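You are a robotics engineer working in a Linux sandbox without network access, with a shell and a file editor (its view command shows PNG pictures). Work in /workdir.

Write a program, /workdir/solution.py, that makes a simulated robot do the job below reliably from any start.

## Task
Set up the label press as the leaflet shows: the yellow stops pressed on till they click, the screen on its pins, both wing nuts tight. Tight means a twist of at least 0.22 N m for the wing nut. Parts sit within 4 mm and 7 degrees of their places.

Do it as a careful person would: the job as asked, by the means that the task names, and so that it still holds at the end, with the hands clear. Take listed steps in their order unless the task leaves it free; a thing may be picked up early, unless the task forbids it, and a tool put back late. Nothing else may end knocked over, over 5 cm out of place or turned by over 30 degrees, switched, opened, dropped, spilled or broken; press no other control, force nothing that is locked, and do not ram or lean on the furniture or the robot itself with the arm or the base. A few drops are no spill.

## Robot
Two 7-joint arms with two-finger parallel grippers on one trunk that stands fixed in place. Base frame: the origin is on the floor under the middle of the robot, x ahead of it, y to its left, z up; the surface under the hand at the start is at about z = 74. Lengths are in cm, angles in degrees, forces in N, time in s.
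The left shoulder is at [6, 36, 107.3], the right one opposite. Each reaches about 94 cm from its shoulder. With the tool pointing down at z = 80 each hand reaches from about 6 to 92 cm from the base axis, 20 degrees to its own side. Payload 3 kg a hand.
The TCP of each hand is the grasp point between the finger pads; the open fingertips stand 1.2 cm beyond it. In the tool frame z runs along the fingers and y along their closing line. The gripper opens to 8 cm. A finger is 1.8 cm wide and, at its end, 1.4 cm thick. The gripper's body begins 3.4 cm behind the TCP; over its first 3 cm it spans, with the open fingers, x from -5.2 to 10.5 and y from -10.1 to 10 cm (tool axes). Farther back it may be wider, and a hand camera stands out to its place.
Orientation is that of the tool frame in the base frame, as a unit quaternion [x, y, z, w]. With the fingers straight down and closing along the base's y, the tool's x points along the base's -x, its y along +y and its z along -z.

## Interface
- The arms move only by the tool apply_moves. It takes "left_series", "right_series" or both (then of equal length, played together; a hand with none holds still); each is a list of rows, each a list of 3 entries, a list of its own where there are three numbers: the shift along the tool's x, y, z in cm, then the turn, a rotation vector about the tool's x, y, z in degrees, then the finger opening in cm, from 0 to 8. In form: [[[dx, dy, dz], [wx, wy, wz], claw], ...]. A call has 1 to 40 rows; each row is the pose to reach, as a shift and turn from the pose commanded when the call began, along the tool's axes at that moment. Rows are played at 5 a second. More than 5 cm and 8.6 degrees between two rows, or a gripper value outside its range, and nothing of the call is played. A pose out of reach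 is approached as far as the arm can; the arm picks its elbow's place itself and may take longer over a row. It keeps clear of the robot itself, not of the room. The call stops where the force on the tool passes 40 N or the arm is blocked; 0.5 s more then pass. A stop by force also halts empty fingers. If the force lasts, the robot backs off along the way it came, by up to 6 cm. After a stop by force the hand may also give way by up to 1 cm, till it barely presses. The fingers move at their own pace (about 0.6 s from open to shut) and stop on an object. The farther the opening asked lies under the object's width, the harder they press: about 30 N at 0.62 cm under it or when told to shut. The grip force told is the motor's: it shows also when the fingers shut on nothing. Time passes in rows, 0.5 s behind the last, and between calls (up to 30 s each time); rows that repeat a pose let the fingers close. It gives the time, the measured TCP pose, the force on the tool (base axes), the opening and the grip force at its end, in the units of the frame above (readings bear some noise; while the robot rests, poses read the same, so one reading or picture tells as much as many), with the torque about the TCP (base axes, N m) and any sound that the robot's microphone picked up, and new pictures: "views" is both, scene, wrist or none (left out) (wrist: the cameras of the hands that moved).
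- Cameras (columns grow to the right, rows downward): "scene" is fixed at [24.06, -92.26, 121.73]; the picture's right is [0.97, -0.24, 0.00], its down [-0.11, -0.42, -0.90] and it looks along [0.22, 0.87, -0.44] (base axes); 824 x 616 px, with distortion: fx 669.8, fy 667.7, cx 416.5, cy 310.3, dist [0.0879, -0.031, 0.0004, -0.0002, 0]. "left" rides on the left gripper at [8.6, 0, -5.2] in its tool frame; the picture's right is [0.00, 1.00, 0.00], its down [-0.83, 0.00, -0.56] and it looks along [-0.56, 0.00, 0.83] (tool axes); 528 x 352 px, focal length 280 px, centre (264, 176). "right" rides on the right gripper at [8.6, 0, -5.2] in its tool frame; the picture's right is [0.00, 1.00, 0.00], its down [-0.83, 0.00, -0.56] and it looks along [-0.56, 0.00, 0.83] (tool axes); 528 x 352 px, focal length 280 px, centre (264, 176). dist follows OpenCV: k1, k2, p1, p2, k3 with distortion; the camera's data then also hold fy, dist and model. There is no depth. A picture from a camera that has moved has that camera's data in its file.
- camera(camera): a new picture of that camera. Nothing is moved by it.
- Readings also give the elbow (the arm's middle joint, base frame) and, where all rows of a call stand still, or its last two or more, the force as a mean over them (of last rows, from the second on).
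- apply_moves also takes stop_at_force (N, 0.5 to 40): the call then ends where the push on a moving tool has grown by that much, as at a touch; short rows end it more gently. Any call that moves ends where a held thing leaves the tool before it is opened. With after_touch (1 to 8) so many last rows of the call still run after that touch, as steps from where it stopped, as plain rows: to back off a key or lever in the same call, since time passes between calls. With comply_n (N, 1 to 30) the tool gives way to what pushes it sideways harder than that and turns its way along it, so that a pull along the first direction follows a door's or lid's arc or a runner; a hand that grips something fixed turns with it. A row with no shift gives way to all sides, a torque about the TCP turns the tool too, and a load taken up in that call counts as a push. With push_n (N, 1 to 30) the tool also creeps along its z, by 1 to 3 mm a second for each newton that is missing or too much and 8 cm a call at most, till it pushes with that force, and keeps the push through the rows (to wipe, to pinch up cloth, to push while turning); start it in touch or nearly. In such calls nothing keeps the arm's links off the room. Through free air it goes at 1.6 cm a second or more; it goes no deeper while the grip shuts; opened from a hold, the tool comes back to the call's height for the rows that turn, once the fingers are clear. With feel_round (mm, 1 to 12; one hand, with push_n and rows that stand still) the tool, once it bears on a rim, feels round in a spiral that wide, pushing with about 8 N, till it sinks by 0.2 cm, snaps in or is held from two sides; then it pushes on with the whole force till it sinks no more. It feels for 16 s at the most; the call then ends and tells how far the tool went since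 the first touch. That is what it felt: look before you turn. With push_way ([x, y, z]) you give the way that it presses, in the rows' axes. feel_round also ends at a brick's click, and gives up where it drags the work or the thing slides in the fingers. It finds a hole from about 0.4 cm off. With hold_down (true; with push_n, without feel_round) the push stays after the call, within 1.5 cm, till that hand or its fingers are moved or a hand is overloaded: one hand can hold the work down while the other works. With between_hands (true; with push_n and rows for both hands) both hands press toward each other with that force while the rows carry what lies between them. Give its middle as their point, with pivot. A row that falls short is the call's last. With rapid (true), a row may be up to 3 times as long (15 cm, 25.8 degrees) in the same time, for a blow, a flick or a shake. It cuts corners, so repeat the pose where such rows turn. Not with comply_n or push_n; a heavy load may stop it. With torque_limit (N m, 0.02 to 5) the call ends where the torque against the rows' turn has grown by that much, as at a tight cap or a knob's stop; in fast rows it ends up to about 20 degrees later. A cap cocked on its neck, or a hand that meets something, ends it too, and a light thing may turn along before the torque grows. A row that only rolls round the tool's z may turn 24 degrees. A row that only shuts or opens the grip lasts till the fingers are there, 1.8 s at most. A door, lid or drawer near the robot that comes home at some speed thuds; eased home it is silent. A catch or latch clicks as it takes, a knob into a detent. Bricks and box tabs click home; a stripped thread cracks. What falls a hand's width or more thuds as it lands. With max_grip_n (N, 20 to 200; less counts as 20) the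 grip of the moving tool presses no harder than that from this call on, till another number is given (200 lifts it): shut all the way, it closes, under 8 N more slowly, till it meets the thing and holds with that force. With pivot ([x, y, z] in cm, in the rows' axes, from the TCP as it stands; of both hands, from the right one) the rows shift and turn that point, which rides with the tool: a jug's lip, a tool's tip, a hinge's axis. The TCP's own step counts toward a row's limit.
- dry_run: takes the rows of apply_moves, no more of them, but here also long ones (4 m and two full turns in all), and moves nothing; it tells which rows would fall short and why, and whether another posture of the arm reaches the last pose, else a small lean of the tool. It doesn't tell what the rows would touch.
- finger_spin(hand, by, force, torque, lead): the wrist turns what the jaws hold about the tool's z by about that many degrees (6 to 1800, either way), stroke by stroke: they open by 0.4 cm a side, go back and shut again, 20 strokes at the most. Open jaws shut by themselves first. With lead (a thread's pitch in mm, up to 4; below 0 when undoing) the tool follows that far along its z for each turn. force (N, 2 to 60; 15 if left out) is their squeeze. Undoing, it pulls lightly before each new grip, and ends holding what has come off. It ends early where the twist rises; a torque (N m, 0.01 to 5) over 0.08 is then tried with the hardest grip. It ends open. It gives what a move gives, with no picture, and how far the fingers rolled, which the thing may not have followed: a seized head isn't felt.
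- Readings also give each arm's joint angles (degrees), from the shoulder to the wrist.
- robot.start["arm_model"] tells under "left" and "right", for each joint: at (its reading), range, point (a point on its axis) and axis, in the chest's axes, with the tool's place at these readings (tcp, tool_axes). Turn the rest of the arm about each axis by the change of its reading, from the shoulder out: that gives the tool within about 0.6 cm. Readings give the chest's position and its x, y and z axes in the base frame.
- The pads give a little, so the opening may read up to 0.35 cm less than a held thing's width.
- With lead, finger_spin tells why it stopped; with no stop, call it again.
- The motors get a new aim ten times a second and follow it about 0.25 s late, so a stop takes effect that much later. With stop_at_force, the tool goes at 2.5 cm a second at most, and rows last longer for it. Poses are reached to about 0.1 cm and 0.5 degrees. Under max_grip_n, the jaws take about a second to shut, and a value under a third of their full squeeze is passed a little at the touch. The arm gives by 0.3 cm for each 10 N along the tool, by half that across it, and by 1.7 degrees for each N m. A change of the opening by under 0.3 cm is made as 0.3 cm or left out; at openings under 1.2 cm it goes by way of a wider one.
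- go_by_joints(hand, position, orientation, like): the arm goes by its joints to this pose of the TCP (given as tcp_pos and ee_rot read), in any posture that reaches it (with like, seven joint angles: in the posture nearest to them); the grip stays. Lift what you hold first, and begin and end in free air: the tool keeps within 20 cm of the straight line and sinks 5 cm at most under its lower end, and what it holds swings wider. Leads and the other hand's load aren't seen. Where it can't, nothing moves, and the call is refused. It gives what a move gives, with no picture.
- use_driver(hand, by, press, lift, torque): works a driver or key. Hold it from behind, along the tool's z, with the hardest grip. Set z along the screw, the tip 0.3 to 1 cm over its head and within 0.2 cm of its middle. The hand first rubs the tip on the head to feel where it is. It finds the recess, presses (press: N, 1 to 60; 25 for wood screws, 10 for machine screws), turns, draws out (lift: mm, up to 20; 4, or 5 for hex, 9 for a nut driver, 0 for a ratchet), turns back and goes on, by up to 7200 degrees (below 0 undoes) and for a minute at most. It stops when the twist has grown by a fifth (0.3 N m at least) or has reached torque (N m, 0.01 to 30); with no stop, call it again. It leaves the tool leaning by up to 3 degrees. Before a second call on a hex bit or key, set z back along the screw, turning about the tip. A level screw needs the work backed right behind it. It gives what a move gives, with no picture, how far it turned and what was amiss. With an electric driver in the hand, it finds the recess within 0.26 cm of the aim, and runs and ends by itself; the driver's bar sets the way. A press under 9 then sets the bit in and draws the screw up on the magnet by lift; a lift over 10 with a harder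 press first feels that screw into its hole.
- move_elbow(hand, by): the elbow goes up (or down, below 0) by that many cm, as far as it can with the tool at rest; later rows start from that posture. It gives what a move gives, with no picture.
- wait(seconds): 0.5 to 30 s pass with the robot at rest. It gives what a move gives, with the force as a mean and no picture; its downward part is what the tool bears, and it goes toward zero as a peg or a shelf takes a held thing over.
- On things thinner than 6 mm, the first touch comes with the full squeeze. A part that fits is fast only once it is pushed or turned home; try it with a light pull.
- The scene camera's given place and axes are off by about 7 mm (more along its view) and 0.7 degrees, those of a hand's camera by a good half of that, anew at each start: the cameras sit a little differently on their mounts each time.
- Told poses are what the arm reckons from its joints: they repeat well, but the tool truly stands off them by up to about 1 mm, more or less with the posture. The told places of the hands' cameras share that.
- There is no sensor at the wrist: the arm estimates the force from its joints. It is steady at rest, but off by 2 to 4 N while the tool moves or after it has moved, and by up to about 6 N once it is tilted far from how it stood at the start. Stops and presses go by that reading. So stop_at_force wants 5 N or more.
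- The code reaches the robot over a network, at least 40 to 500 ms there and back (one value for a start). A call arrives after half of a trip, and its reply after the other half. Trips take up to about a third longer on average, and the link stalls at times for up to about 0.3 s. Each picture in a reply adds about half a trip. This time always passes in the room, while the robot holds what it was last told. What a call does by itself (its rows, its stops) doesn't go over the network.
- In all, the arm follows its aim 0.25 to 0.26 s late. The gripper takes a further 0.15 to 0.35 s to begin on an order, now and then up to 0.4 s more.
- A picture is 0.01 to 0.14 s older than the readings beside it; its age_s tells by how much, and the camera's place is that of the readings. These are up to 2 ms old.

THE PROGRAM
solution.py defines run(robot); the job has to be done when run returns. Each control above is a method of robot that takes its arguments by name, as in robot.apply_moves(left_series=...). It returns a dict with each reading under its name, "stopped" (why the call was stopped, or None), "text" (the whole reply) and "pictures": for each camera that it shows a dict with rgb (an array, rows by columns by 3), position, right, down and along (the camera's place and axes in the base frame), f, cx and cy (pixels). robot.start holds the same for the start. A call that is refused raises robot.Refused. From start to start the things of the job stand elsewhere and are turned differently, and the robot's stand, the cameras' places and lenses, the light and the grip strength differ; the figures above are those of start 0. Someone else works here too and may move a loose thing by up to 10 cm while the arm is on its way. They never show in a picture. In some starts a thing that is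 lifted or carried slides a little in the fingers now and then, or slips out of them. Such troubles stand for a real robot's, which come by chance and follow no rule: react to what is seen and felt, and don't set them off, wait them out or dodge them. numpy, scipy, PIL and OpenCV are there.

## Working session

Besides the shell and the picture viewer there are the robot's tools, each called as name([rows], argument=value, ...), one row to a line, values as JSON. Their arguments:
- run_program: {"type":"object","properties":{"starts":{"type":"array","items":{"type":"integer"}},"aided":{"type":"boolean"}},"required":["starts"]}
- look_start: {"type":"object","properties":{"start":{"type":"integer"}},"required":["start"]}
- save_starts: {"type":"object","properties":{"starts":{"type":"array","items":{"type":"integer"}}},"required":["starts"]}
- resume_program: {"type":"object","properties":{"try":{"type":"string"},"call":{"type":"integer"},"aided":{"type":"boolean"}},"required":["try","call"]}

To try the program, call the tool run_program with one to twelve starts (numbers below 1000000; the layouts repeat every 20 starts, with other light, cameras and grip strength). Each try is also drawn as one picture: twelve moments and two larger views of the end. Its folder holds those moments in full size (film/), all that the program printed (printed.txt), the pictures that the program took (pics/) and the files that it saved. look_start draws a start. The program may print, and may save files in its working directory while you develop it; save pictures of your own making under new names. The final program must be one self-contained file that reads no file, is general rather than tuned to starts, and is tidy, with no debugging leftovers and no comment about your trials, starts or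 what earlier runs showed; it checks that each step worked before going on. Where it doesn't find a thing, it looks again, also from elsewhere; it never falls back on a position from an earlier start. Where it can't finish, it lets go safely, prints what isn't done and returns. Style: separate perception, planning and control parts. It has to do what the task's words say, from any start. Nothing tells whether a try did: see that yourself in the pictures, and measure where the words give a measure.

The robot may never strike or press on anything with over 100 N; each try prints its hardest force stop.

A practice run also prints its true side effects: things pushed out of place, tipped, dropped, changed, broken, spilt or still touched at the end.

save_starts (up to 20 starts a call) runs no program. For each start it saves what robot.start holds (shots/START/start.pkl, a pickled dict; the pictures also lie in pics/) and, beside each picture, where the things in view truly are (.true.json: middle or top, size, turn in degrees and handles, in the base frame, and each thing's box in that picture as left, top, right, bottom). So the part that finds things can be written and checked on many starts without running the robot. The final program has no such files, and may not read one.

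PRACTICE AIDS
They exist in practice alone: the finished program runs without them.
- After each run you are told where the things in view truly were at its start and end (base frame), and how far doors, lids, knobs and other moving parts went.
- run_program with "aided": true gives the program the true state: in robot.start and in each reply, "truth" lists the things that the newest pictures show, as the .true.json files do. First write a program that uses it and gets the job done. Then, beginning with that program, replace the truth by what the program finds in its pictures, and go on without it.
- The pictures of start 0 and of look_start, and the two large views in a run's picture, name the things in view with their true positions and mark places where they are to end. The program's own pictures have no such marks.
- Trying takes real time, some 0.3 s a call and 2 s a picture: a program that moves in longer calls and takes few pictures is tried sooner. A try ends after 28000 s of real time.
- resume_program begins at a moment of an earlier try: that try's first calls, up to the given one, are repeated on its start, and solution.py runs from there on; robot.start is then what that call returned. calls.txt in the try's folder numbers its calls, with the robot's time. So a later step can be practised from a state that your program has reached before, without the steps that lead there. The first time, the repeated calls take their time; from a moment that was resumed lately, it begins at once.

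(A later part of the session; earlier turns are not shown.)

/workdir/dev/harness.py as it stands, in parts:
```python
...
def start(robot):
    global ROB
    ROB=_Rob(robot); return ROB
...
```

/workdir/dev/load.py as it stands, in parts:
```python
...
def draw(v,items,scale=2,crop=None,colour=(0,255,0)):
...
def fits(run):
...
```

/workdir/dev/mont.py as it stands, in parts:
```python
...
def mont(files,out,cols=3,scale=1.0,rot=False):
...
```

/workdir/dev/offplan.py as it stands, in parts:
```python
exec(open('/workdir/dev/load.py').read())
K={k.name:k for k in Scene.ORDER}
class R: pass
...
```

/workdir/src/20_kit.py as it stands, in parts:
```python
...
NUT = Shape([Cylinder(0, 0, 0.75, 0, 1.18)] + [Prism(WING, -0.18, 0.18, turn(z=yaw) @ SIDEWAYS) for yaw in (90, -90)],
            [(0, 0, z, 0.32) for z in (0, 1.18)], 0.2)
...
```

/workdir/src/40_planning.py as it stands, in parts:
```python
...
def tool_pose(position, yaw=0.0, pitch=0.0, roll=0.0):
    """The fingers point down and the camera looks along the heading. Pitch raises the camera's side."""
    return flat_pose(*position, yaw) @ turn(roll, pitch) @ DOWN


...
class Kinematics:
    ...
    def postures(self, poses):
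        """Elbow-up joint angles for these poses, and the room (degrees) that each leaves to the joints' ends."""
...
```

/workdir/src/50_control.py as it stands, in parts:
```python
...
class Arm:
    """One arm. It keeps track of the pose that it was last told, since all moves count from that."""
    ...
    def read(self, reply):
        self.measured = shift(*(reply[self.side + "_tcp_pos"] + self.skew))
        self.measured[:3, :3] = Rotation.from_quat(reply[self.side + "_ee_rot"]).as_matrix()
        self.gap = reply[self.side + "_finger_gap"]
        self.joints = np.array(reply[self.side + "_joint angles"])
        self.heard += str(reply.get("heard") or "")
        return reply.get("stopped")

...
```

```bash
cd /workdir && grep -n "checkpoint" runs/023_start2/dev.txt | tail -3; cut -c1-170 runs/023_start2/dev.txt | grep -v "elbow\|fit-guess\|pre-grip\|in hand off\|slide" | awk '/checkpoint step 10/{p=1} p' | head -70
```

```text
294:[484] == checkpoint step 8
307:[503] == checkpoint step 9
321:[522] == checkpoint step 10
[522] == checkpoint step 10
[522] next_transfer wing nut  right [ 39.4 -54.4  75.3] yaw -134 pitch 0 c7 -> [ 53.8 -62.9  75.3] yaw -120 pitch 0 c3 
[524] recheck wing nut q 0.67 cert 0.0 [ 39.73 -54.68  74.75] [39.6, -54.7, 74.7]
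[527] lower 5 short 0.03 miss [0.02 0.04] F [ 0.6 -0.5  2.6]
[528] set_opening 0.0 gap 1.35 grip 40.9
[532] take SETBACK the wing nut is not where it was
[532] advance SETBACK the wing nut is not where it was
[538] look_near wing nut [ 39.73 -54.68  74.75] True [array([ 46.35, -57.95,  74.75]), array([ 39.93, -54.56,  74.66])]
[538] next_transfer wing nut  right [ 46.4 -57.7  75.3] yaw -93 pitch 0 c0 -> [ 45.8 -61.1  75.3] yaw 30 pitch 0 c0 
[540] recheck wing nut q 0.57 cert 0.0 [ 46.37 -57.92  74.75] [46.3, -57.9, 74.7]
[543] lower 5 short -0.01 miss [-0.09 -0.05] F [-0.1  2.8  2.6]
[544] set_opening 0.0 gap 3.86 grip 40.8
[548] lower 5 short 3.27 miss [-0.01  0.03] F [2.4 0.9 0.9]
[548] set_down SETBACK the place for the wing nut is taken
[548] advance SETBACK the place for the wing nut is taken
[551] lower 5 short 0.03 miss [ 0.05 -0.03] F [ 0.9 -1.3  0.9]
[554] next_transfer wing nut  right [ 44.3 -61.1  75.6] yaw 1 pitch -32 c4 -> [ 46.8 -61.5  75.9] yaw -30 pitch 53 c3 
[557] recheck SETBACK the wing nut is not where it was
[557] take SETBACK the wing nut is not where it was
[557] advance SETBACK the wing nut is not where it was
[563] look_near wing nut [ 45.01 -61.05  74.75] True [array([ 39.93, -54.56,  74.66]), array([ 44.9 , -60.74,  74.75])]
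[563] next_transfer wing nut  right [ 44.7 -60.8  75.3] yaw 7 pitch 0 c1 -> [ 45.8 -61.1  75.3] yaw 30 pitch 0 c0 
[566] recheck wing nut q 0.41 cert 0.0 [ 45.01 -60.83  74.75] [45.0, -60.8, 74.7]
[569] lower 5 short 0.05 miss [ 0.02 -0.07] F [1.8 1.6 1.5]
[570] set_opening 0.0 gap 3.76 grip 41.6
[574] lower 5 short 0.05 miss [-0.04  0.05] F [1.9 1.8 1.8]
[577] next_transfer wing nut  right [ 45.3 -61.4  75.6] yaw 32 pitch -32 c3 -> [ 46.8 -61.5  75.9] yaw -30 pitch 53 c3 
[580] recheck SETBACK the wing nut is not where it was
[580] take SETBACK the wing nut is not where it was
[580] advance SETBACK the wing nut is not where it was
[586] look_near wing nut [ 45.97 -61.03  74.75] True [array([ 39.93, -54.56,  74.66]), array([ 46.01, -60.97,  74.75])]
[586] next_transfer wing nut  right [ 45.3 -61.2  75.6] yaw -161 pitch 52 c3 -> [ 46.8 -61.4  75.9] yaw 150 pitch -33 c4 
[590] recheck wing nut q 0.67 cert 0.0 [ 45.99 -61.06  74.75] [46.0, -61.1, 74.7]
[593] lower 5 short 0.00 miss [-0.02 -0.02] F [-0.4  1.1  1.1]
[594]   ! apply_moves stopped in row 1 (right hand): the force on the tool passed its limit at 40 N (the readings are from after the stop); the commande 
[594] set_opening 0.0 gap 0.0 grip 31.9
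[598] take SETBACK the wing nut is not where it was
[598] advance SETBACK the wing nut is not where it was
[605] look_near wing nut [ 45.99 -61.06  74.75] True [array([ 39.93, -54.56,  74.66]), array([ 48.13, -59.15,  74.75])]
[605] next_transfer wing nut  right [ 47.9 -59.2  75.3] yaw 6 pitch 0 c4 -> [ 49.8 -63.1  75.3] yaw 30 pitch 0 c0 
[608] recheck wing nut q 0.52 cert 0.0 [ 48.14 -59.19  74.75] [48.1, -59.1, 74.7]
[611] lower 5 short 0.03 miss [ 0.04 -0.01] F [1.  0.7 2.2]
[612] set_opening 0.0 gap 3.76 grip 40.8
[617] lower 5 short 0.57 miss [-0.02 -0.03] F [0.3 3.  0.4]
[620] next_transfer wing nut  right [ 49.3 -63.3  75.6] yaw 25 pitch -32 c3 -> [ 50.8 -63.5  75.9] yaw -30 pitch 53 c3 
[623] recheck wing nut q 0.34 cert 0.0 [ 50.05 -63.05  74.75] [49.9, -63.0, 74.7]
[626] lower 5 short 0.03 miss [0.05 0.07] F [-0.3 -1.  -1.1]
[627] set_opening 0.0 gap 1.09 grip 41.0
[631] take SETBACK the wing nut is not where it was
[631] advance SETBACK the wing nut is not where it was
[637] look_near wing nut [ 50.05 -63.05  74.75] True [array([ 39.93, -54.56,  74.66]), array([ 51.06, -63.68,  74.46])]
[637] next_transfer squeegee  right [ 43.8 -48.   79.4] yaw 14 pitch 0 c0 -> [ 50.  -39.   79.4] yaw 14 pitch 0 c0 
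[640] recheck squeegee q 0.54 cert 0.0 [ 43.83 -48.06  77.03] [43.7, -48.0, 77.0]
[643] lower 5 short 0.01 miss [ 0.01 -0.08] F [2.2 0.4 2.4]
[644] set_opening 0.0 gap 1.75 grip 41.0
[649] lower 5 short 0.06 miss [0.02 0.06] F [ 1.7 -1.4  1.3]
[652] next_transfer squeegee  right [ 50.1 -39.   79.4] yaw 14 pitch -0 c0 -> [ 50.  -39.   79.4] yaw 14 pitch 0 c0 
[655] recheck squeegee q 0.47 cert 0.0 [ 50.01 -39.04  77.03] [49.9, -39.0, 77.0]
[658] lower 5 short 0.02 miss [ 0.01 -0.06] F [1.8 0.5 1.3]
[659] set_opening 0.0 gap 1.75 grip 41.3
[664] lower 5 short 0.05 miss [0.01 0.04] F [-0.2 -0.1  0.7]
[667] next_transfer squeegee  right [ 50.1 -39.   79.4] yaw 13 pitch -0 c0 -> [ 50.  -39.   79.4] yaw 13 pitch 0 c0 
[670] recheck squeegee q 0.53 cert 0.0 [ 49.97 -39.03  77.03] [49.9, -39.0, 77.0]
[673] lower 5 short -0.06 miss [ 0.06 -0.01] F [0.9 0.4 2.9]
[674] set_opening 0.0 gap 1.75 grip 40.9
[679] lower 5 short 0.04 miss [-0.06 -0.06] F [1.5 0.  1.2]
[682] next_transfer squeegee  right [ 50.  -39.1  79.4] yaw 13 pitch -0 c0 -> [ 50.  -39.   79.4] yaw 13 pitch 0 c0 
[685] recheck squeegee q 0.55 cert 0.0 [ 49.65 -39.13  77.03] [49.6, -39.1, 77.0]
[688] lower 5 short -0.08 miss [-0.04  0.06] F [ 0.7 -0.4  1.5]
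[689] set_opening 0.0 gap 1.75 grip 40.9
```

```bash
cd /workdir && ls runs/023_start2/pics | sed -n '1,3p'; ls runs/023_start2/pics | grep png | awk -F_ '$1>=522 && $1<=640' | tr '\n' ' '; cat dev/mont.py; sed -n '522,530p' runs/023_start2/calls.txt
```

```text
000_left.json
000_left.png
000_right.json
522_right.png 524_right.png 527_right.png 530_right.png 532_right.png 538_right.png 540_right.png 542_right.png 544_right.png 547_right.png 549_right.png 551_right.png 558_right.png 560_right.png 562_right.png 564_right.png 567_right.png 569_right.png 571_right.png 577_right.png 579_right.png 581_right.png 583_right.png 586_right.png 593_right.png 596_right.png 598_right.png 600_right.png 603_right.png 605_right.png 608_right.png 616_right.png 619_right.png 622_right.png 625_right.png 627_right.png 630_right.png 632_right.png 639_right.png import sys,cv2,numpy as np
def mont(files,out,cols=3,scale=1.0,rot=False):
    ims=[cv2.imread(f) if isinstance(f,str) else f for f in files]
    if rot: ims=[i[::-1,::-1] for i in ims]
    ims=[cv2.resize(i,None,fx=scale,fy=scale,interpolation=cv2.INTER_CUBIC if scale>1 else cv2.INTER_AREA) for i in ims]
    h=max(i.shape[0] for i in ims); w=max(i.shape[1] for i in ims)
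    rows=(len(ims)+cols-1)//cols
    M=np.zeros((rows*h,cols*w,3),np.uint8)
    for k,i in enumerate(ims):
        M[k//cols*h:k//cols*h+i.shape[0],k%cols*w:k%cols*w+i.shape[1]]=i
        if isinstance(files[k],str): cv2.putText(M,files[k].split('/')[-1][:-4],(k%cols*w+3,k//cols*h+14),0,0.45,(0,255,255),1)
    cv2.imwrite(out,M)
if __name__=='__main__':
    mont(sys.argv[5:],sys.argv[1],int(sys.argv[2]),float(sys.argv[3]),sys.argv[4]=='1')
522 1363.1 s camera
523 1370.7 s apply_moves
524 1371.1 s camera
525 1374.3 s apply_moves
526 1374.7 s camera
527 1378.9 s apply_moves
528 1384.7 s apply_moves
529 1385.0 s camera
530 1386.2 s apply_moves
```

```bash
cd /workdir && cat > /tmp/m1.py <<'E'
exec(open('/workdir/dev/load.py').read())
F=fits('023_start2')
ims=[]
for f in F:
    if f['name']=='NUT' and f['n']>=522:
        v=f['views'][-1]
        for items in ([(NUT,f['pose'])],):
            im=draw(v,items,4,260); cv2.putText(im,f"{f['n']} q{f['q']:.2f}",(3,14),0,0.5,(0,255,255),1); ims.append(im)
mont(ims,'/tmp/a.png',6)
E
python3 /tmp/m1.py
```

```text
(no output)
```

View /tmp/a.png

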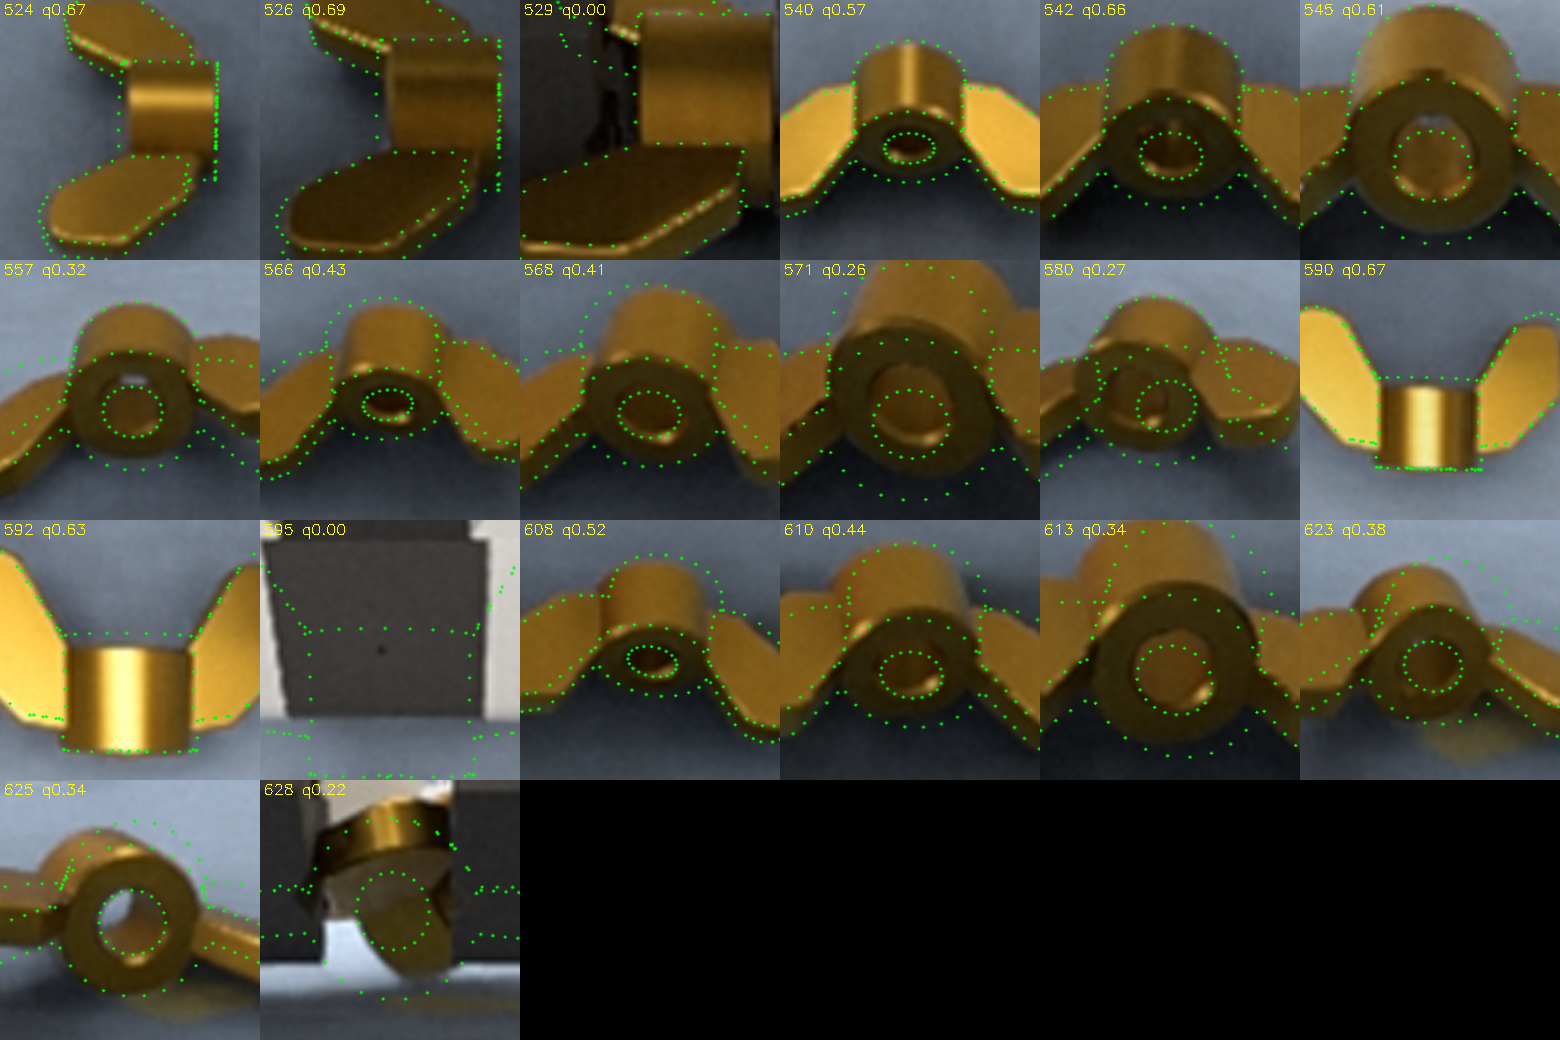

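```bash
cd /workdir && for s in 2 6 9; do echo "## $s"; grep -E "FINAL|press \[|lower (12|28|35|7)|MISSED|confirm|snap" runs/023_start$s/dev.txt | sed -E 's/next_transfer //; s/apply_moves None //' | cut -c1-110 | awk '/FINAL/{printf "\n%s %s %s %s|",$1,$2,$3,$4; next} {sub(/^\[[0-9]+\] +/,""); sub(/ F \[.*/,""); gsub(/  +/," "); printf " %s;",$0}' | cut -c1-420; echo; done
```

```text
## 2

[140] yellow stop left| press [ 0.01 0.01 -0.02] 0.81; lower 12 short 0.17 miss [-0.01 0.01]; ! snap; lower 28 short 1.12 miss [ 0.01 -0.02]; confirm [0.02 0.01 0.02] 0.82;
[219] yellow stop left| press [0.02 0. 0. ] 0.83; lower 12 short 1.02 miss [ 0.04 -0.09]; lower 12 short 1.00 miss [-0.01 0.01]; insert MISSED; lower 12 short 1.04 miss [-0.06 0.02]; lower 12 short 1.01 miss [0.01 0. ]; insert MISSED; lower 12 short 1.05 miss [0.08 0.03]; lower 12 short 1.05 miss [-0.01 -0.01]; insert MISSED; lower 12 short 1.08 miss [-0.01 -0.09]; lower 12 short 1.08 miss [-0.03 0. ]; insert MISSED;
[271] yellow stop right|
[356] yellow stop right| press [ 0.04 -0.02 -0. ] 0.8; lower 12 short 0.09 miss [0.01 0.03]; ! apply_moves stopped in row 14 (right hand): the force on the tool changed by as much as was asked; t; lower 28 short 1.11 miss [-0.02 -0.01]; confirm [0. 0.02 0.06] 0.77;
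[377] platen left [57.4| press [0.02 0. 0. ] 0.83; lower 12 short -0.01 miss [-0.04 0.02]; confirm [-0.04 -0.03 -0. ] 0.9;
[399] rubber rest right| press [ 0.04 -0.01 -0.02] 0.81; lower 12 short 0.06 miss [0.05 0. ]; confirm [ 0.08 0. -0. ] 0.63;
[421] rubber rest left| press [ 0.04 -0. -0.02] 0.76; lower 12 short 0.05 miss [0.03 0.03]; confirm [ 0.08 0.03 -0. ] 0.66;
[443] screen left [64.2| press [ 0. 0.03 -0.01] 0.83; lower 12 short -0.00 miss [0.02 0.02]; confirm [0.02 0.02 0.03] 0.67;
[462] clamp bar right| press [ 0. 0. -0.] 0.78; lower 12 short 0.03 miss [0.01 0.03]; confirm [ 0.04 -0.06 -0.01] 0.81;
[484] washer right [| press [ 0.04 -0.02 -0.03] 0.77; lower 12 short 0.08 miss [-0.06 -0.01]; confirm [-0.05 -0.01 0.04] 0.7;
[503] washer right [| press [ 0.02 -0.06 -0.04] 0.79; lower 12 short 0.09 miss [0. 0.03]; confirm [0.01 0.08 0.08] 0.66;

## 6

[93] yellow stop right| press [ 0.02 -0.01 -0.02] 0.87; lower 12 short 0.14 miss [0. 0.]; ! snap; lower 28 short 1.13 miss [-0.03 0.01]; confirm [ 0.04 -0.06 -0.06] 0.84;
[132] yellow stop right| press [0.01 0.01 0.01] 0.91; lower 12 short 0.06 miss [ 0.05 -0.04]; ! snap; lower 28 short 1.19 miss [0.01 0.02]; confirm [ 0.13 -0.06 -0.13] 0.81;
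[170] yellow stop right| press [ 0.02 -0.01 0. ] 0.87; lower 12 short 0.10 miss [-0.03 0.01]; ! snap; lower 28 short 1.13 miss [ 0.04 -0.04]; confirm [0.05 0.03 0.01] 0.75;
[193] platen left [79.8| press [ 0.01 -0.01 -0. ] 0.82; lower 12 short 0.02 miss [0.07 0. ]; confirm [ 0.08 -0.04 -0.03] 0.93;
[214] rubber rest right| press [ 0.04 -0.01 -0. ] 0.86; lower 12 short -0.01 miss [-0.07 -0.06]; confirm [-0.05 -0.06 0.07] 0.67;
[236] rubber rest right| press [ 0.03 0. -0. ] 0.85; lower 12 short 0.04 miss [-0.06 -0.02]; confirm [-0.08 -0.01 0.05] 0.64;
[255] screen left [57.2| press [ 0.02 -0. -0.03] 0.92; lower 12 short 0.04 miss [-0.01 0.01]; confirm [ 0. -0.08 0.02] 0.79;
[277] clamp bar right| press [-0.01 -0.01 0. ] 0.81; lower 12 short -0.00 miss [ 0.03 -0.05]; confirm [ 0.01 -0.07 -0. ] 0.87;
[299] washer right [| press [ 0.02 0.01 -0.03] 0.83; lower 12 short 0.03 miss [-0.03 -0.02]; confirm [ 0.05 -0.01 0.01] 0.75;
[318] washer right [| press [ 0.02 -0.02 -0.01] 0.83; lower 12 short 0.05 miss [0.03 0.02]; confirm [0.01 0.03 0.03] 0.76;
[352] wing nut right| press [ 0.02 -0.02 0. ] 0.79; lower 7 short 0.52 miss [-0.02 0.02];
[468] wing nut left| press [0.03 0.01 0.02] 0.83; lower 7 short 0.50 miss [-0.05 0.01];

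## 9

[89] yellow stop right| press [-0.03 0.01 0.04] 0.86; lower 12 short 0.09 miss [ 0. -0.01]; ! snap; lower 28 short 1.18 miss [ 0.01 -0.01]; confirm [-0. -0.03 0.01] 0.91;
[126] yellow stop right| press [-0.03 0.01 0.04] 0.92; lower 12 short 0.15 miss [-0.02 0.02]; ! snap; lower 28 short 1.09 miss [ 0.05 -0.03]; confirm [-0. -0. 0.01] 0.92;
[162] yellow stop right| press [-0.02 -0.01 0.03] 0.86; lower 12 short 0.06 miss [0.02 0.03]; ! apply_moves stopped in row 14 (right hand): the force on the tool changed by as much as was asked; t; lower 28 short 1.16 miss [0.01 0.03]; confirm [ 0.02 0.03 -0.01] 0.8;
[182] platen left [66.4| press [ 0. 0.02 -0.01] 0.87; lower 12 short 0.02 miss [0.08 0.02]; confirm [ 0.06 0.1 -0.02] 0.99;
[204] rubber rest left| press [-0. -0.02 0.01] 0.87; lower 12 short 0.04 miss [0.01 0.02]; confirm [-0.04 0.02 0.06] 0.67;
[223] rubber rest right| press [0. 0. 0.02] 0.82; lower 12 short 0.01 miss [-0.04 -0.05]; confirm [-0.01 -0.05 0.05] 0.62;
[245] screen right [61.5| press [-0.01 -0.01 0.02] 0.92; lower 12 short 0.01 miss [-0.06 -0. ]; confirm [-0.02 0.04 0.02] 0.72;
[264] clamp bar right| press [ 0. -0. -0.05] 0.84; lower 12 short 0.05 miss [-0.04 0.03]; confirm [-0.08 0.08 -0.06] 0.81;
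[283] washer right [| press [ 0.02 -0.02 -0.01] 0.81; lower 12 short 0.01 miss [0.04 0.03]; confirm [0.01 0.01 0.08] 0.86;
[302] washer right [| press [ 0.01 -0.04 0. ] 0.81; lower 12 short 0.04 miss [-0.07 0.03]; confirm [-0.07 -0. 0.04] 0.88;
[335] wing nut right| press [ 0.04 -0.03 0.01] 0.83; lower 7 short 0.56 miss [-0.01 0. ];
[442] wing nut right| press [-0.01 -0. -0.01] 0.8; lower 7 short 0.66 miss [-0.03 0.04];
[513] counterweight right [41.3| press [ 0.01 -0.05 -0.02] 0.82; lower 12 short 0.02 miss [-0.04 0.05]; confirm [-0.08 0.02 -0.07] 0.86;
[532] counterweight right [48.8| press [ 0. -0.05 0. ] 0.87; lower 12 short 0.05 miss [ 0.03 -0.03]; confirm [ 0.02 -0.05 -0.1 ] 0.78;
[551] ink pot left|
[568] ink pot left| press [-0.02 -0.01 0.02] 0.7; lower 12 short 0.04 miss [0.07 0.01]; confirm [ 0.07 0.04 -0.01] 0.76;
[588] squeegee left [| press [-0.01 0. 0.07] 0.89; lower 12 short 1.98 miss [0.1 0. ]; lower 12 short 1.76 miss [-0.04 0.03]; lower 12 short 1.51 miss [ 0.02 -0.01]; insert MISSED; lower 12 short 1.26 miss [0.05 0.05]; lower 12 short 0.97 miss [ 0.02 -0.02]; lower 12 short 0.94 miss [-0.12 -0.03]; insert MISSED; lower 12 short 0.95 miss [ 0.05 -0.02]; lower 12 short 0.95 miss [ 0. -0.02]; insert MISSED; lower 12 shor
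[652] squeegee left [53.| press [-0.03 -0.01 0.04] 0.72; lower 12 short 1.95 miss [0.08 0.1 ]; lower 12 short 1.56 miss [ 0.03 -0.04]; lower 12 short 1.26 miss [0.14 0.03]; insert MISSED; lower 12 short 2.54 miss [-0. -0.12]; lower 12 short 2.53 miss [0.03 0.03]; insert MISSED; lower 12 short 2.52 miss [-0.02 -0.04]; lower 12 short 2.52 miss [0.03 0.06]; insert MISSED; lower 12 short 0.94 miss [0.28 0.02]; lower 12 s
[715] squeegee left [53.2|
[721] squeegee left [50.5| press [0.01 0. 0.04] 0.84; lower 12 short 1.88 miss [ 0.1 -0.02]; lower 12 short 1.44 miss [0.25 0.07]; lower 12 short 0.87 miss [0.39 0.02]; insert MISSED; lower 12 short 0.92 miss [ 0.12 -0.03]; lower 12 short 0.92 miss [-0.1 -0.02]; insert MISSED; lower 12 short 0.94 miss [ 0.05 -0.08]; lower 12 short 0.93 miss [0.01 0.01]; insert MISSED; lower 12 short 0.99 miss [-0.03 -0.01]; lower 12 
[784] squeegee left [51.1| press [-0.02 -0.01 0.05] 0.73; lower 12 short 1.78 miss [ 0.08 -0.04]; lower 12 short 1.44 miss [0.04 0.01]; lower 12 short 1.02 miss [0.17 0.06]; insert MISSED; lower 12 short 0.75 miss [ 0.26 -0.01]; lower 12 short 0.74 miss [ 0.26 -0.01]; insert MISSED; lower 12 short 0.68 miss [ 0.18 -0.03]; lower 12 short 0.67 miss [ 0.18 -0.03]; insert MISSED; lower 12 short 0.73 miss [ 0.13 -0.03]; l
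[847] squeegee left [51.1|
[853] squeegee left [48.6| press [-0.01 0.01 0.05] 0.87; lower 12 short 0.11 miss [ 0.09 -0.01]; confirm [ 0.04 0.04 -0.06] 0.71;
```

```bash
cd /workdir && awk '/checkpoint step 15/{p=1} p' runs/023_start9/dev.txt | grep -v "elbow\|lower 12\|MISSED" | cut -c1-200 | head -60; cat > /tmp/m1.py <<'E'
exec(open('/workdir/dev/load.py').read())
F=fits('023_start9')
ims=[]
for f in F:
    if f['n']>=588 and (f['n']<=602 or f['n']>850):
        v=f['views'][-1]
        items=[(f['shape'],f['pose'])]+[b for b in v.load if b[0] is not f['shape']]
        im=draw(v,items,1); cv2.putText(im,f"{f['n']} {f['name']} q{f['q']:.2f}",(3,14),0,0.5,(0,255,255),1); ims.append(im)
print(len(ims))
mont(ims[:16],'/tmp/a.png',4,0.75)
E
python3 /tmp/m1.py
```

```text
[588] == checkpoint step 15
[588] next_transfer squeegee  left [ 41.8 -23.8  79.4] yaw -78 pitch 0 c0 -> [ 56.1 -25.4  80.9] yaw 0 pitch 0 c0 FINAL
[590] recheck squeegee q 0.50 cert 0.0 [ 41.9  -23.83  77.03] [41.7, -23.9, 77.0]
[592]   pre-grip q 0.67
[593] lower 5 short 0.03 miss [-0.03 -0.02] F [ 0.4  1.9 -0.6]
[594] set_opening 0.0 gap 1.75 grip 32.0
[595]   fit-guess [-0.03  0.02 -0.  ] 0.59
[595] take in hand off nominal [-0.01  0.02  0.05]
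[597]   slide [0.01 0.   0.04] 0.4 0.78 0.73 first [-0.05 -0.    0.11] -0.0 gap 0.0
[599]   slide [-0.01  0.    0.08] 0.7 0.78 0.7 first [-0.05 -0.    0.11] -0.0 gap 0.0
[599]   press [-0.01  0.    0.07] 0.89
[646] mount SETBACK the squeegee does not go into its place
[646] advance SETBACK the squeegee does not go into its place
[648]   slide [ 0.25  0.   -0.47] 5.9 0.78 0.42 first [-0.05 -0.    0.11] -0.0 gap 0.0
[649] lower 5 short 0.73 miss [-0.04 -0.04] F [ 0.1 -0.6  0.3]
[652] next_transfer squeegee  left [53.  15.  79.4] yaw -0 pitch 0 c0 -> [ 56.1 -25.4  80.9] yaw 0 pitch 0 c0 FINAL
[654] recheck squeegee q 0.30 cert 0.0 [52.75 15.19 77.03] [51.7, 15.2, 77.0]
[656]   pre-grip q 0.48
[657] lower 5 short 0.02 miss [0.01 0.01] F [ 1.1  1.3 -0.9]
[658] set_opening 0.0 gap 1.75 grip 31.9
[659]   fit-guess [-0.06  0.01  0.  ] 0.35
[659] take in hand off nominal [-0.02  0.01 -0.04]
[661]   slide [ 0.12 -0.    0.03] 0.1 0.34 0.35 first [ 0.13  0.   -0.16] -3.0 gap 0.0
[663]   slide [ 0.12 -0.    0.03] 0.0 0.34 0.36 first [ 0.13  0.   -0.16] -3.0 gap 0.0
[663]   press [-0.03 -0.01  0.04] 0.72
[709] mount SETBACK the squeegee does not go into its place
[709] advance SETBACK the squeegee does not go into its place
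[711]   slide [ 0.57 -0.    0.23] 8.4 0.34 0.12 first [ 0.13  0.   -0.16] -3.0 gap 0.0
[712] lower 5 short 0.43 miss [0.09 0.02] F [ 0.5  0.5 -0.3]
[715] next_transfer squeegee  left [53.2 15.1 79.4] yaw -0 pitch -0 c0 -> [ 56.1 -25.4  80.9] yaw 0 pitch 0 c0 FINAL
[717] recheck SETBACK the squeegee is not where it was
[717] take SETBACK the squeegee is not where it was
[717] advance SETBACK the squeegee is not where it was
[721] look_near squeegee [53.23 15.09 77.03] True [array([50.46, 15.14, 77.03])]
[721] next_transfer squeegee  left [50.5 15.1 79.4] yaw -0 pitch 0 c0 -> [ 56.1 -25.4  80.9] yaw 0 pitch 0 c0 FINAL
[723] recheck squeegee q 0.46 cert 0.0 [50.55 15.15 77.03] [50.5, 15.1, 77.0]
[725]   pre-grip q 0.76
[726] lower 5 short 0.08 miss [-0.01 -0.04] F [-0.8  0.4 -0.4]
[727] set_opening 0.0 gap 1.75 grip 32.0
[728]   fit-guess [-0.03 -0.01 -0.  ] 0.71
[728] take in hand off nominal [-0.05 -0.01 -0.08]
[730]   slide [ 0.01  0.   -0.  ] 0.1 0.78 0.77 first [-0.02 -0.    0.04] -0.3 gap 0.0
[732]   slide [0.   0.   0.02] 0.2 0.78 0.72 first [-0.02 -0.    0.04] -0.3 gap 0.0
[732]   press [0.01 0.   0.04] 0.84
[778] mount SETBACK the squeegee does not go into its place
[778] advance SETBACK the squeegee does not go into its place
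[780]   slide [ 0.26 -0.   -0.34] 6.2 0.78 0.37 first [-0.02 -0.    0.04] -0.3 gap 0.0
[781] lower 5 short 0.59 miss [-0.03 -0.03] F [-0.1  0.7  0.4]
[784] next_transfer squeegee  left [51.1 15.  79.4] yaw -0 pitch 0 c0 -> [ 56.1 -25.4  80.9] yaw 0 pitch 0 c0 FINAL
[786] recheck squeegee q 0.34 cert 0.0 [50.63 15.12 77.03] [49.6, 15.0, 77.0]
[788]   pre-grip q 0.49
[789] lower 5 short -0.08 miss [0.01 0.03] F [-0.8  2.6 -0.7]
[790] set_opening 0.0 gap 1.75 grip 31.9
[791]   fit-guess [0.01 0.03 0.  ] 0.34
[791] take in hand off nominal [0.02 0.03 0.  ]
[793]   slide [ 0.02 -0.   -0.06] 0.3 0.61 0.69 first [ 0.7 -0.   0.2] 4.6 gap 0.0
[795]   slide [ 0.04  0.   -0.09] -0.7 0.61 0.71 first [ 0.7 -0.   0.2] 4.6 gap 0.0
[795]   press [-0.02 -0.01  0.05] 0.73
[841] mount SETBACK the squeegee does not go into its place
[841] advance SETBACK the squeegee does not go into its place
18
```

View /tmp/a.png

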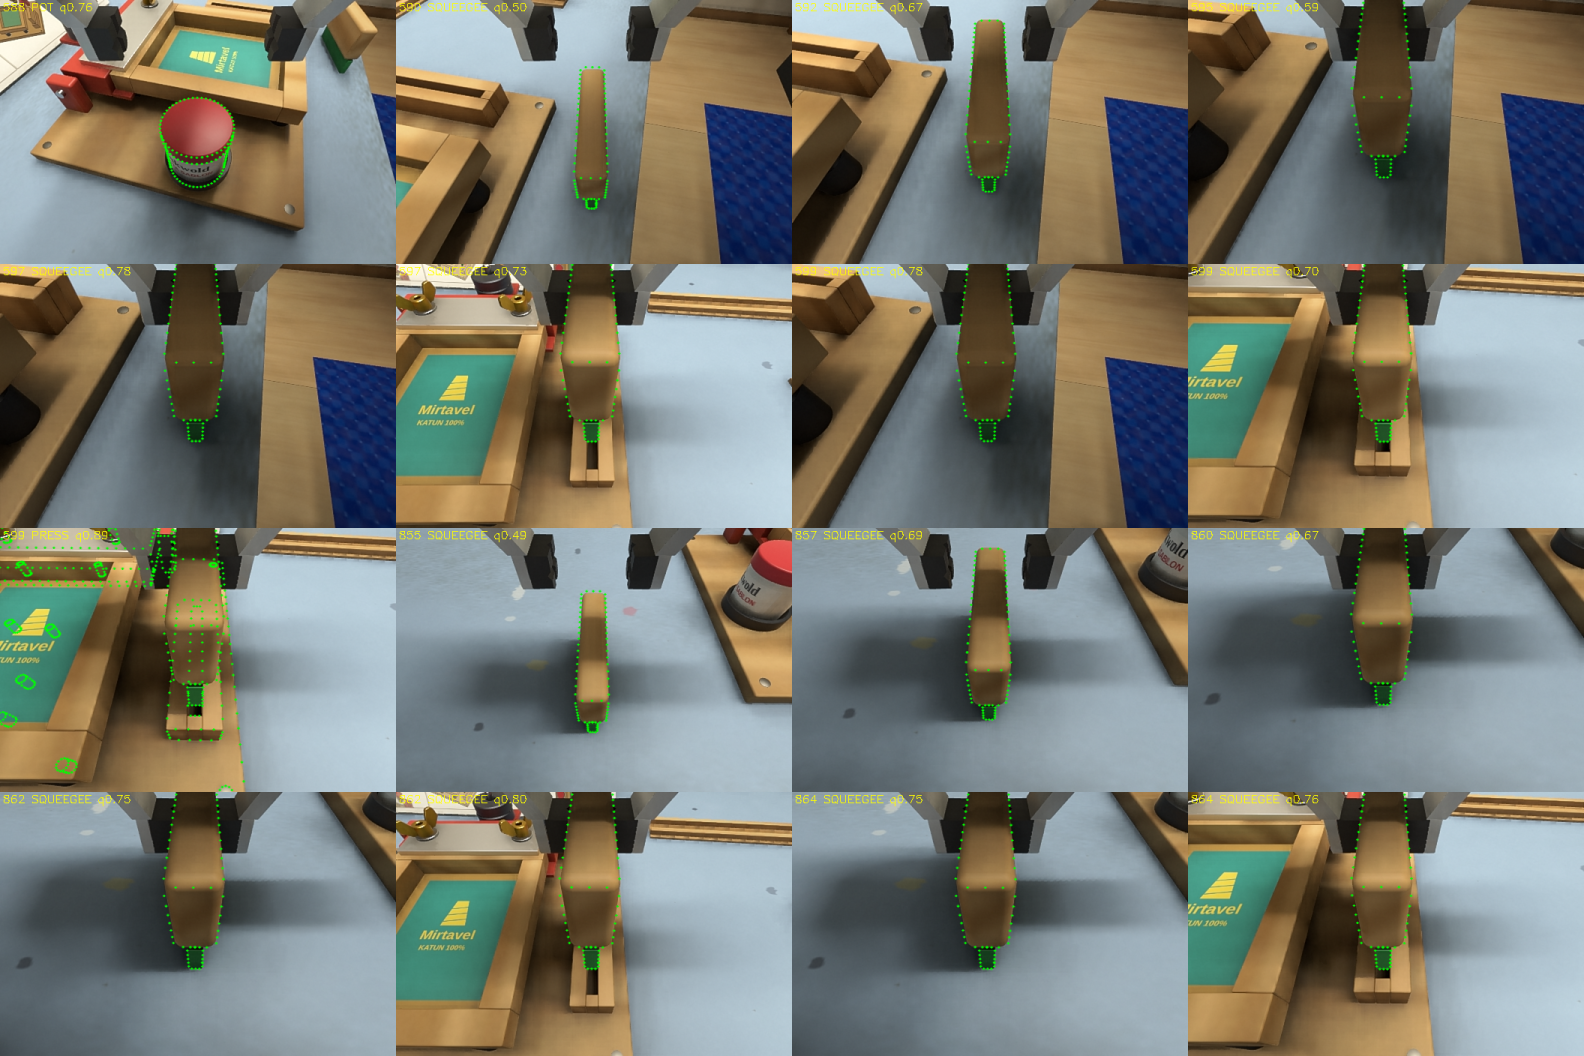

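```bash
cd /workdir && grep -h -A0 "FELL" runs/02[0-3]_start*/dev.txt | cut -c1-200 | head -30; grep -h " ! " runs/023_start*/dev.txt | grep -v "None snap" | sed -E 's/^\[[0-9]+\] +//; s/row [0-9]+/row N/; s/(left|right) hand/X/' | sort | uniq -c | sort -rn | head; cat > /tmp/k.py <<'E'
exec(open('/workdir/dev/offplan.py').read().split("if __name__")[0])
r=R(); r.start=pickle.load(open('/workdir/shots/9/start.pkl','rb')); a=Arm(r,'left')
for p in [(37,-29,76),(42,-36,76),(56,-25,81),(56,-25,92),(56,-25,102),(60,-10,80),(75,-8,82),(80,-8,82),(80,7,95),(80,60,76),(90,50,76),(45,-20,76),(45,-20,95),(35,36,76),(40,58,103),(45,58,103),(35,20,76),(35,20,100)]:
    j,room=a.kinematics.postures([tool_pose(p)]); print(p,j[0].round(),room.round(),np.hypot(p[0]-6,p[1]-36).round())
print(a.kinematics.points)
E
python3 /tmp/k.py
```

```text
[329] play right FELL SHORT at [67.   2.1 82.8] yaw 81 pitch 0 goal [66.9  1.9 82.6] yaw -62 pitch -0 15 joints [ 48.  50. -21.  84.  20.  50. -60.] [ 32.  47.  -0.  84.  -0.  49. -49.]
--
[365] play right FELL SHORT at [66.9  2.  82.2] yaw -42 pitch -0 goal [66.9  1.9 82.2] yaw -62 pitch -0 15 joints [ 63.  57. -41.  82.  42.  56.  53.] [32. 48.  0. 84.  0. 48. 74.]
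--
[370] play right FELL SHORT at [66.9  1.9 82.9] yaw -0 pitch -0 goal [66.9  1.9 82.9] yaw -37 pitch -0 17 joints [ 60.  55. -37.  83.  36.  55.  14.] [32. 47. -0. 84. -0. 49. 32.]
--
[392] play right FELL SHORT at [66.9  2.  82.9] yaw 80 pitch 0 goal [66.9  1.9 82.9] yaw 78 pitch 0 3 joints [ 50.  50. -24.  84.  23.  51. -60.] [ 32.  47.  -0.  84.  -0.  49. -48.]
--
[394] play right FELL SHORT at [66.9  1.9 82.9] yaw 77 pitch 0 goal [66.9  2.  82.9] yaw 80 pitch 0 1 joints [ 51.  50. -24.  84.  24.  51. -58.] [ 32.  47.  -0.  85.  -0.  49. -45.]
--
[528] right FELL SHORT at [ 39.4 -57.6 102.8] yaw -1 pitch 0 goal [ 40. -58. 103.] yaw -0 pitch -0 27 joints [ 25. -40. -55. 147. -36.  64.  -4.] [-33. -23.  -0. 149.   0.  54. -32.]
--
[110] left FELL SHORT at [ 36.6 -29.3 103.3] yaw -151 pitch 44 goal [ 37.1 -29.4  81.6] yaw -150 pitch 52 50 joints [ 58.  44.  28.  67. -60.  94. -61.] [ 78.  41.  -4.  68. -40.  85. -67.]
--
[112] left FELL SHORT at [ 36.6 -29.3 103.3] yaw -151 pitch 44 goal [ 37.1 -29.4  81.6] yaw -150 pitch 52 11 joints [ 58.  44.  28.  67. -60.  94. -61.] [ 78.  41.  -4.  68. -40.  85. -67.]
--
[186] left FELL SHORT at [ 35.  -25.2  85. ] yaw -57 pitch -0 goal [ 41.8 -36.5  81.6] yaw -58 pitch -32 48 joints [ 40.  42.  28.  96. -26.  48.  23.] [65. 38.  0. 97. -0. 45.  8.]
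--
[196] left FELL SHORT at [ 42.  -36.3  81.9] yaw -92 pitch -0 goal [ 43.1 -36.8  82. ] yaw 165 pitch 53 44 joints [ 62.  76.   4.  32.  -4.  72. -27.] [ 64.  79.  -0.  28.  -0.  73. -28.]
--
[421] right FELL SHORT at [ 47.4 -37.3  81.2] yaw 0 pitch 0 goal [ 48.1 -37.6  81.3] yaw 1 pitch -0 23 joints [ 29.  13. -27. 152.  20.  18. -17.] [ -2.  11.   0. 153.   0.  16.  -3.]
--
[562] left FELL SHORT at [56.1  0.5 87. ] yaw -72 pitch -0 goal [56.1 -0.9 87.1] yaw -75 pitch -0 18 joints [  0.  33.  37. 112. -28.  44. -18.] [ 35.  27.  -0. 114.  -1.  40. -36.]
--
[875] left FELL SHORT at [ 56.2 -25.3 102.2] yaw 0 pitch -0 goal [ 40.  58. 103.] yaw -0 pitch -0 36 joints [49. 63.  4. 28. -4. 90. 52.] [51. 62.  0. 28.  0. 89. 51.]
     10 ! apply_moves stopped in row N (X): the torque grew by the amount asked; the commanded pose is now the measured one 
      2 ! apply_moves stopped in row N (X): the force on the tool passed its limit at 40 N (the readings are from after the stop); the commande 
      2 ! apply_moves stopped in row N (X): the force on the tool changed by as much as was asked; the commanded pose now lies on the row's li snap
      1 ! apply_moves stopped in row N (X): the held thing left the tool; the commanded pose is now the measured one 
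(37, -29, 76) [64. 55.  0. 81. -0. 44. 65.] [44.] 72.0
(42, -36, 76) [63. 85.  0. 28. -0. 70. 63.] [-1.] 80.0
(56, -25, 81) [51. 66.  0. 51. -0. 62. 51.] [33.] 79.0
(56, -25, 92) [51. 57.  0. 51. -0. 71. 51.] [42.] 79.0
(56, -25, 102) [51. 58.  0. 35. -0. 87. 51.] [14.] 79.0
(60, -10, 80) [40. 49.  0. 86. -0. 45. 40.] [50.] 71.0
(75, -8, 82) [33. 82.  0. 28. -0. 77. 33.] [-1.] 82.0
(80, -8, 82) [31. 90.  0. 28.  0. 84. 31.] [-1.] 86.0
(80, 7, 95) [21. 60.  0. 43. -0. 77. 21.] [31.] 79.0
(80, 60, 76) [-18.  69.   0.  55.  -0.  56. -18.] [30.] 78.0
(90, 50, 76) [-9. 94.  0. 28.  0. 79. -9.] [-1.] 85.0
(45, -20, 76) [55. 49.  0. 93. -0. 38. 55.] [50.] 68.0
(45, -20, 95) [55. 30.  0. 94. -0. 56. 55.] [64.] 68.0
(35, 36, 76) [ -0.  15.  -0. 171.  -0.  -6.  -0.] [3.] 29.0
(40, 58, 103) [-33. -22.   0. 148.   0.  54. -33.] [26.] 40.0
(45, 58, 103) [-29. -14.   0. 141.   0.  53. -29.] [33.] 45.0
(35, 20, 76) [ 29.  16.  -0. 165.  -0.  -1.  29.] [9.] 33.0
(35, 20, 100) [ 29. -34.  -0. 163.  -0.  52.  29.] [11.] 33.0
[[  5.99  35.99 107.31]
 [  5.99  35.99 107.31]
 [ 10.45  34.57 138.56]
 [ 18.01  31.51 137.34]
 [ 53.41  17.16 128.21]
 [ 53.41  17.16 128.21]
 [ 61.54  13.84 117.49]]
```

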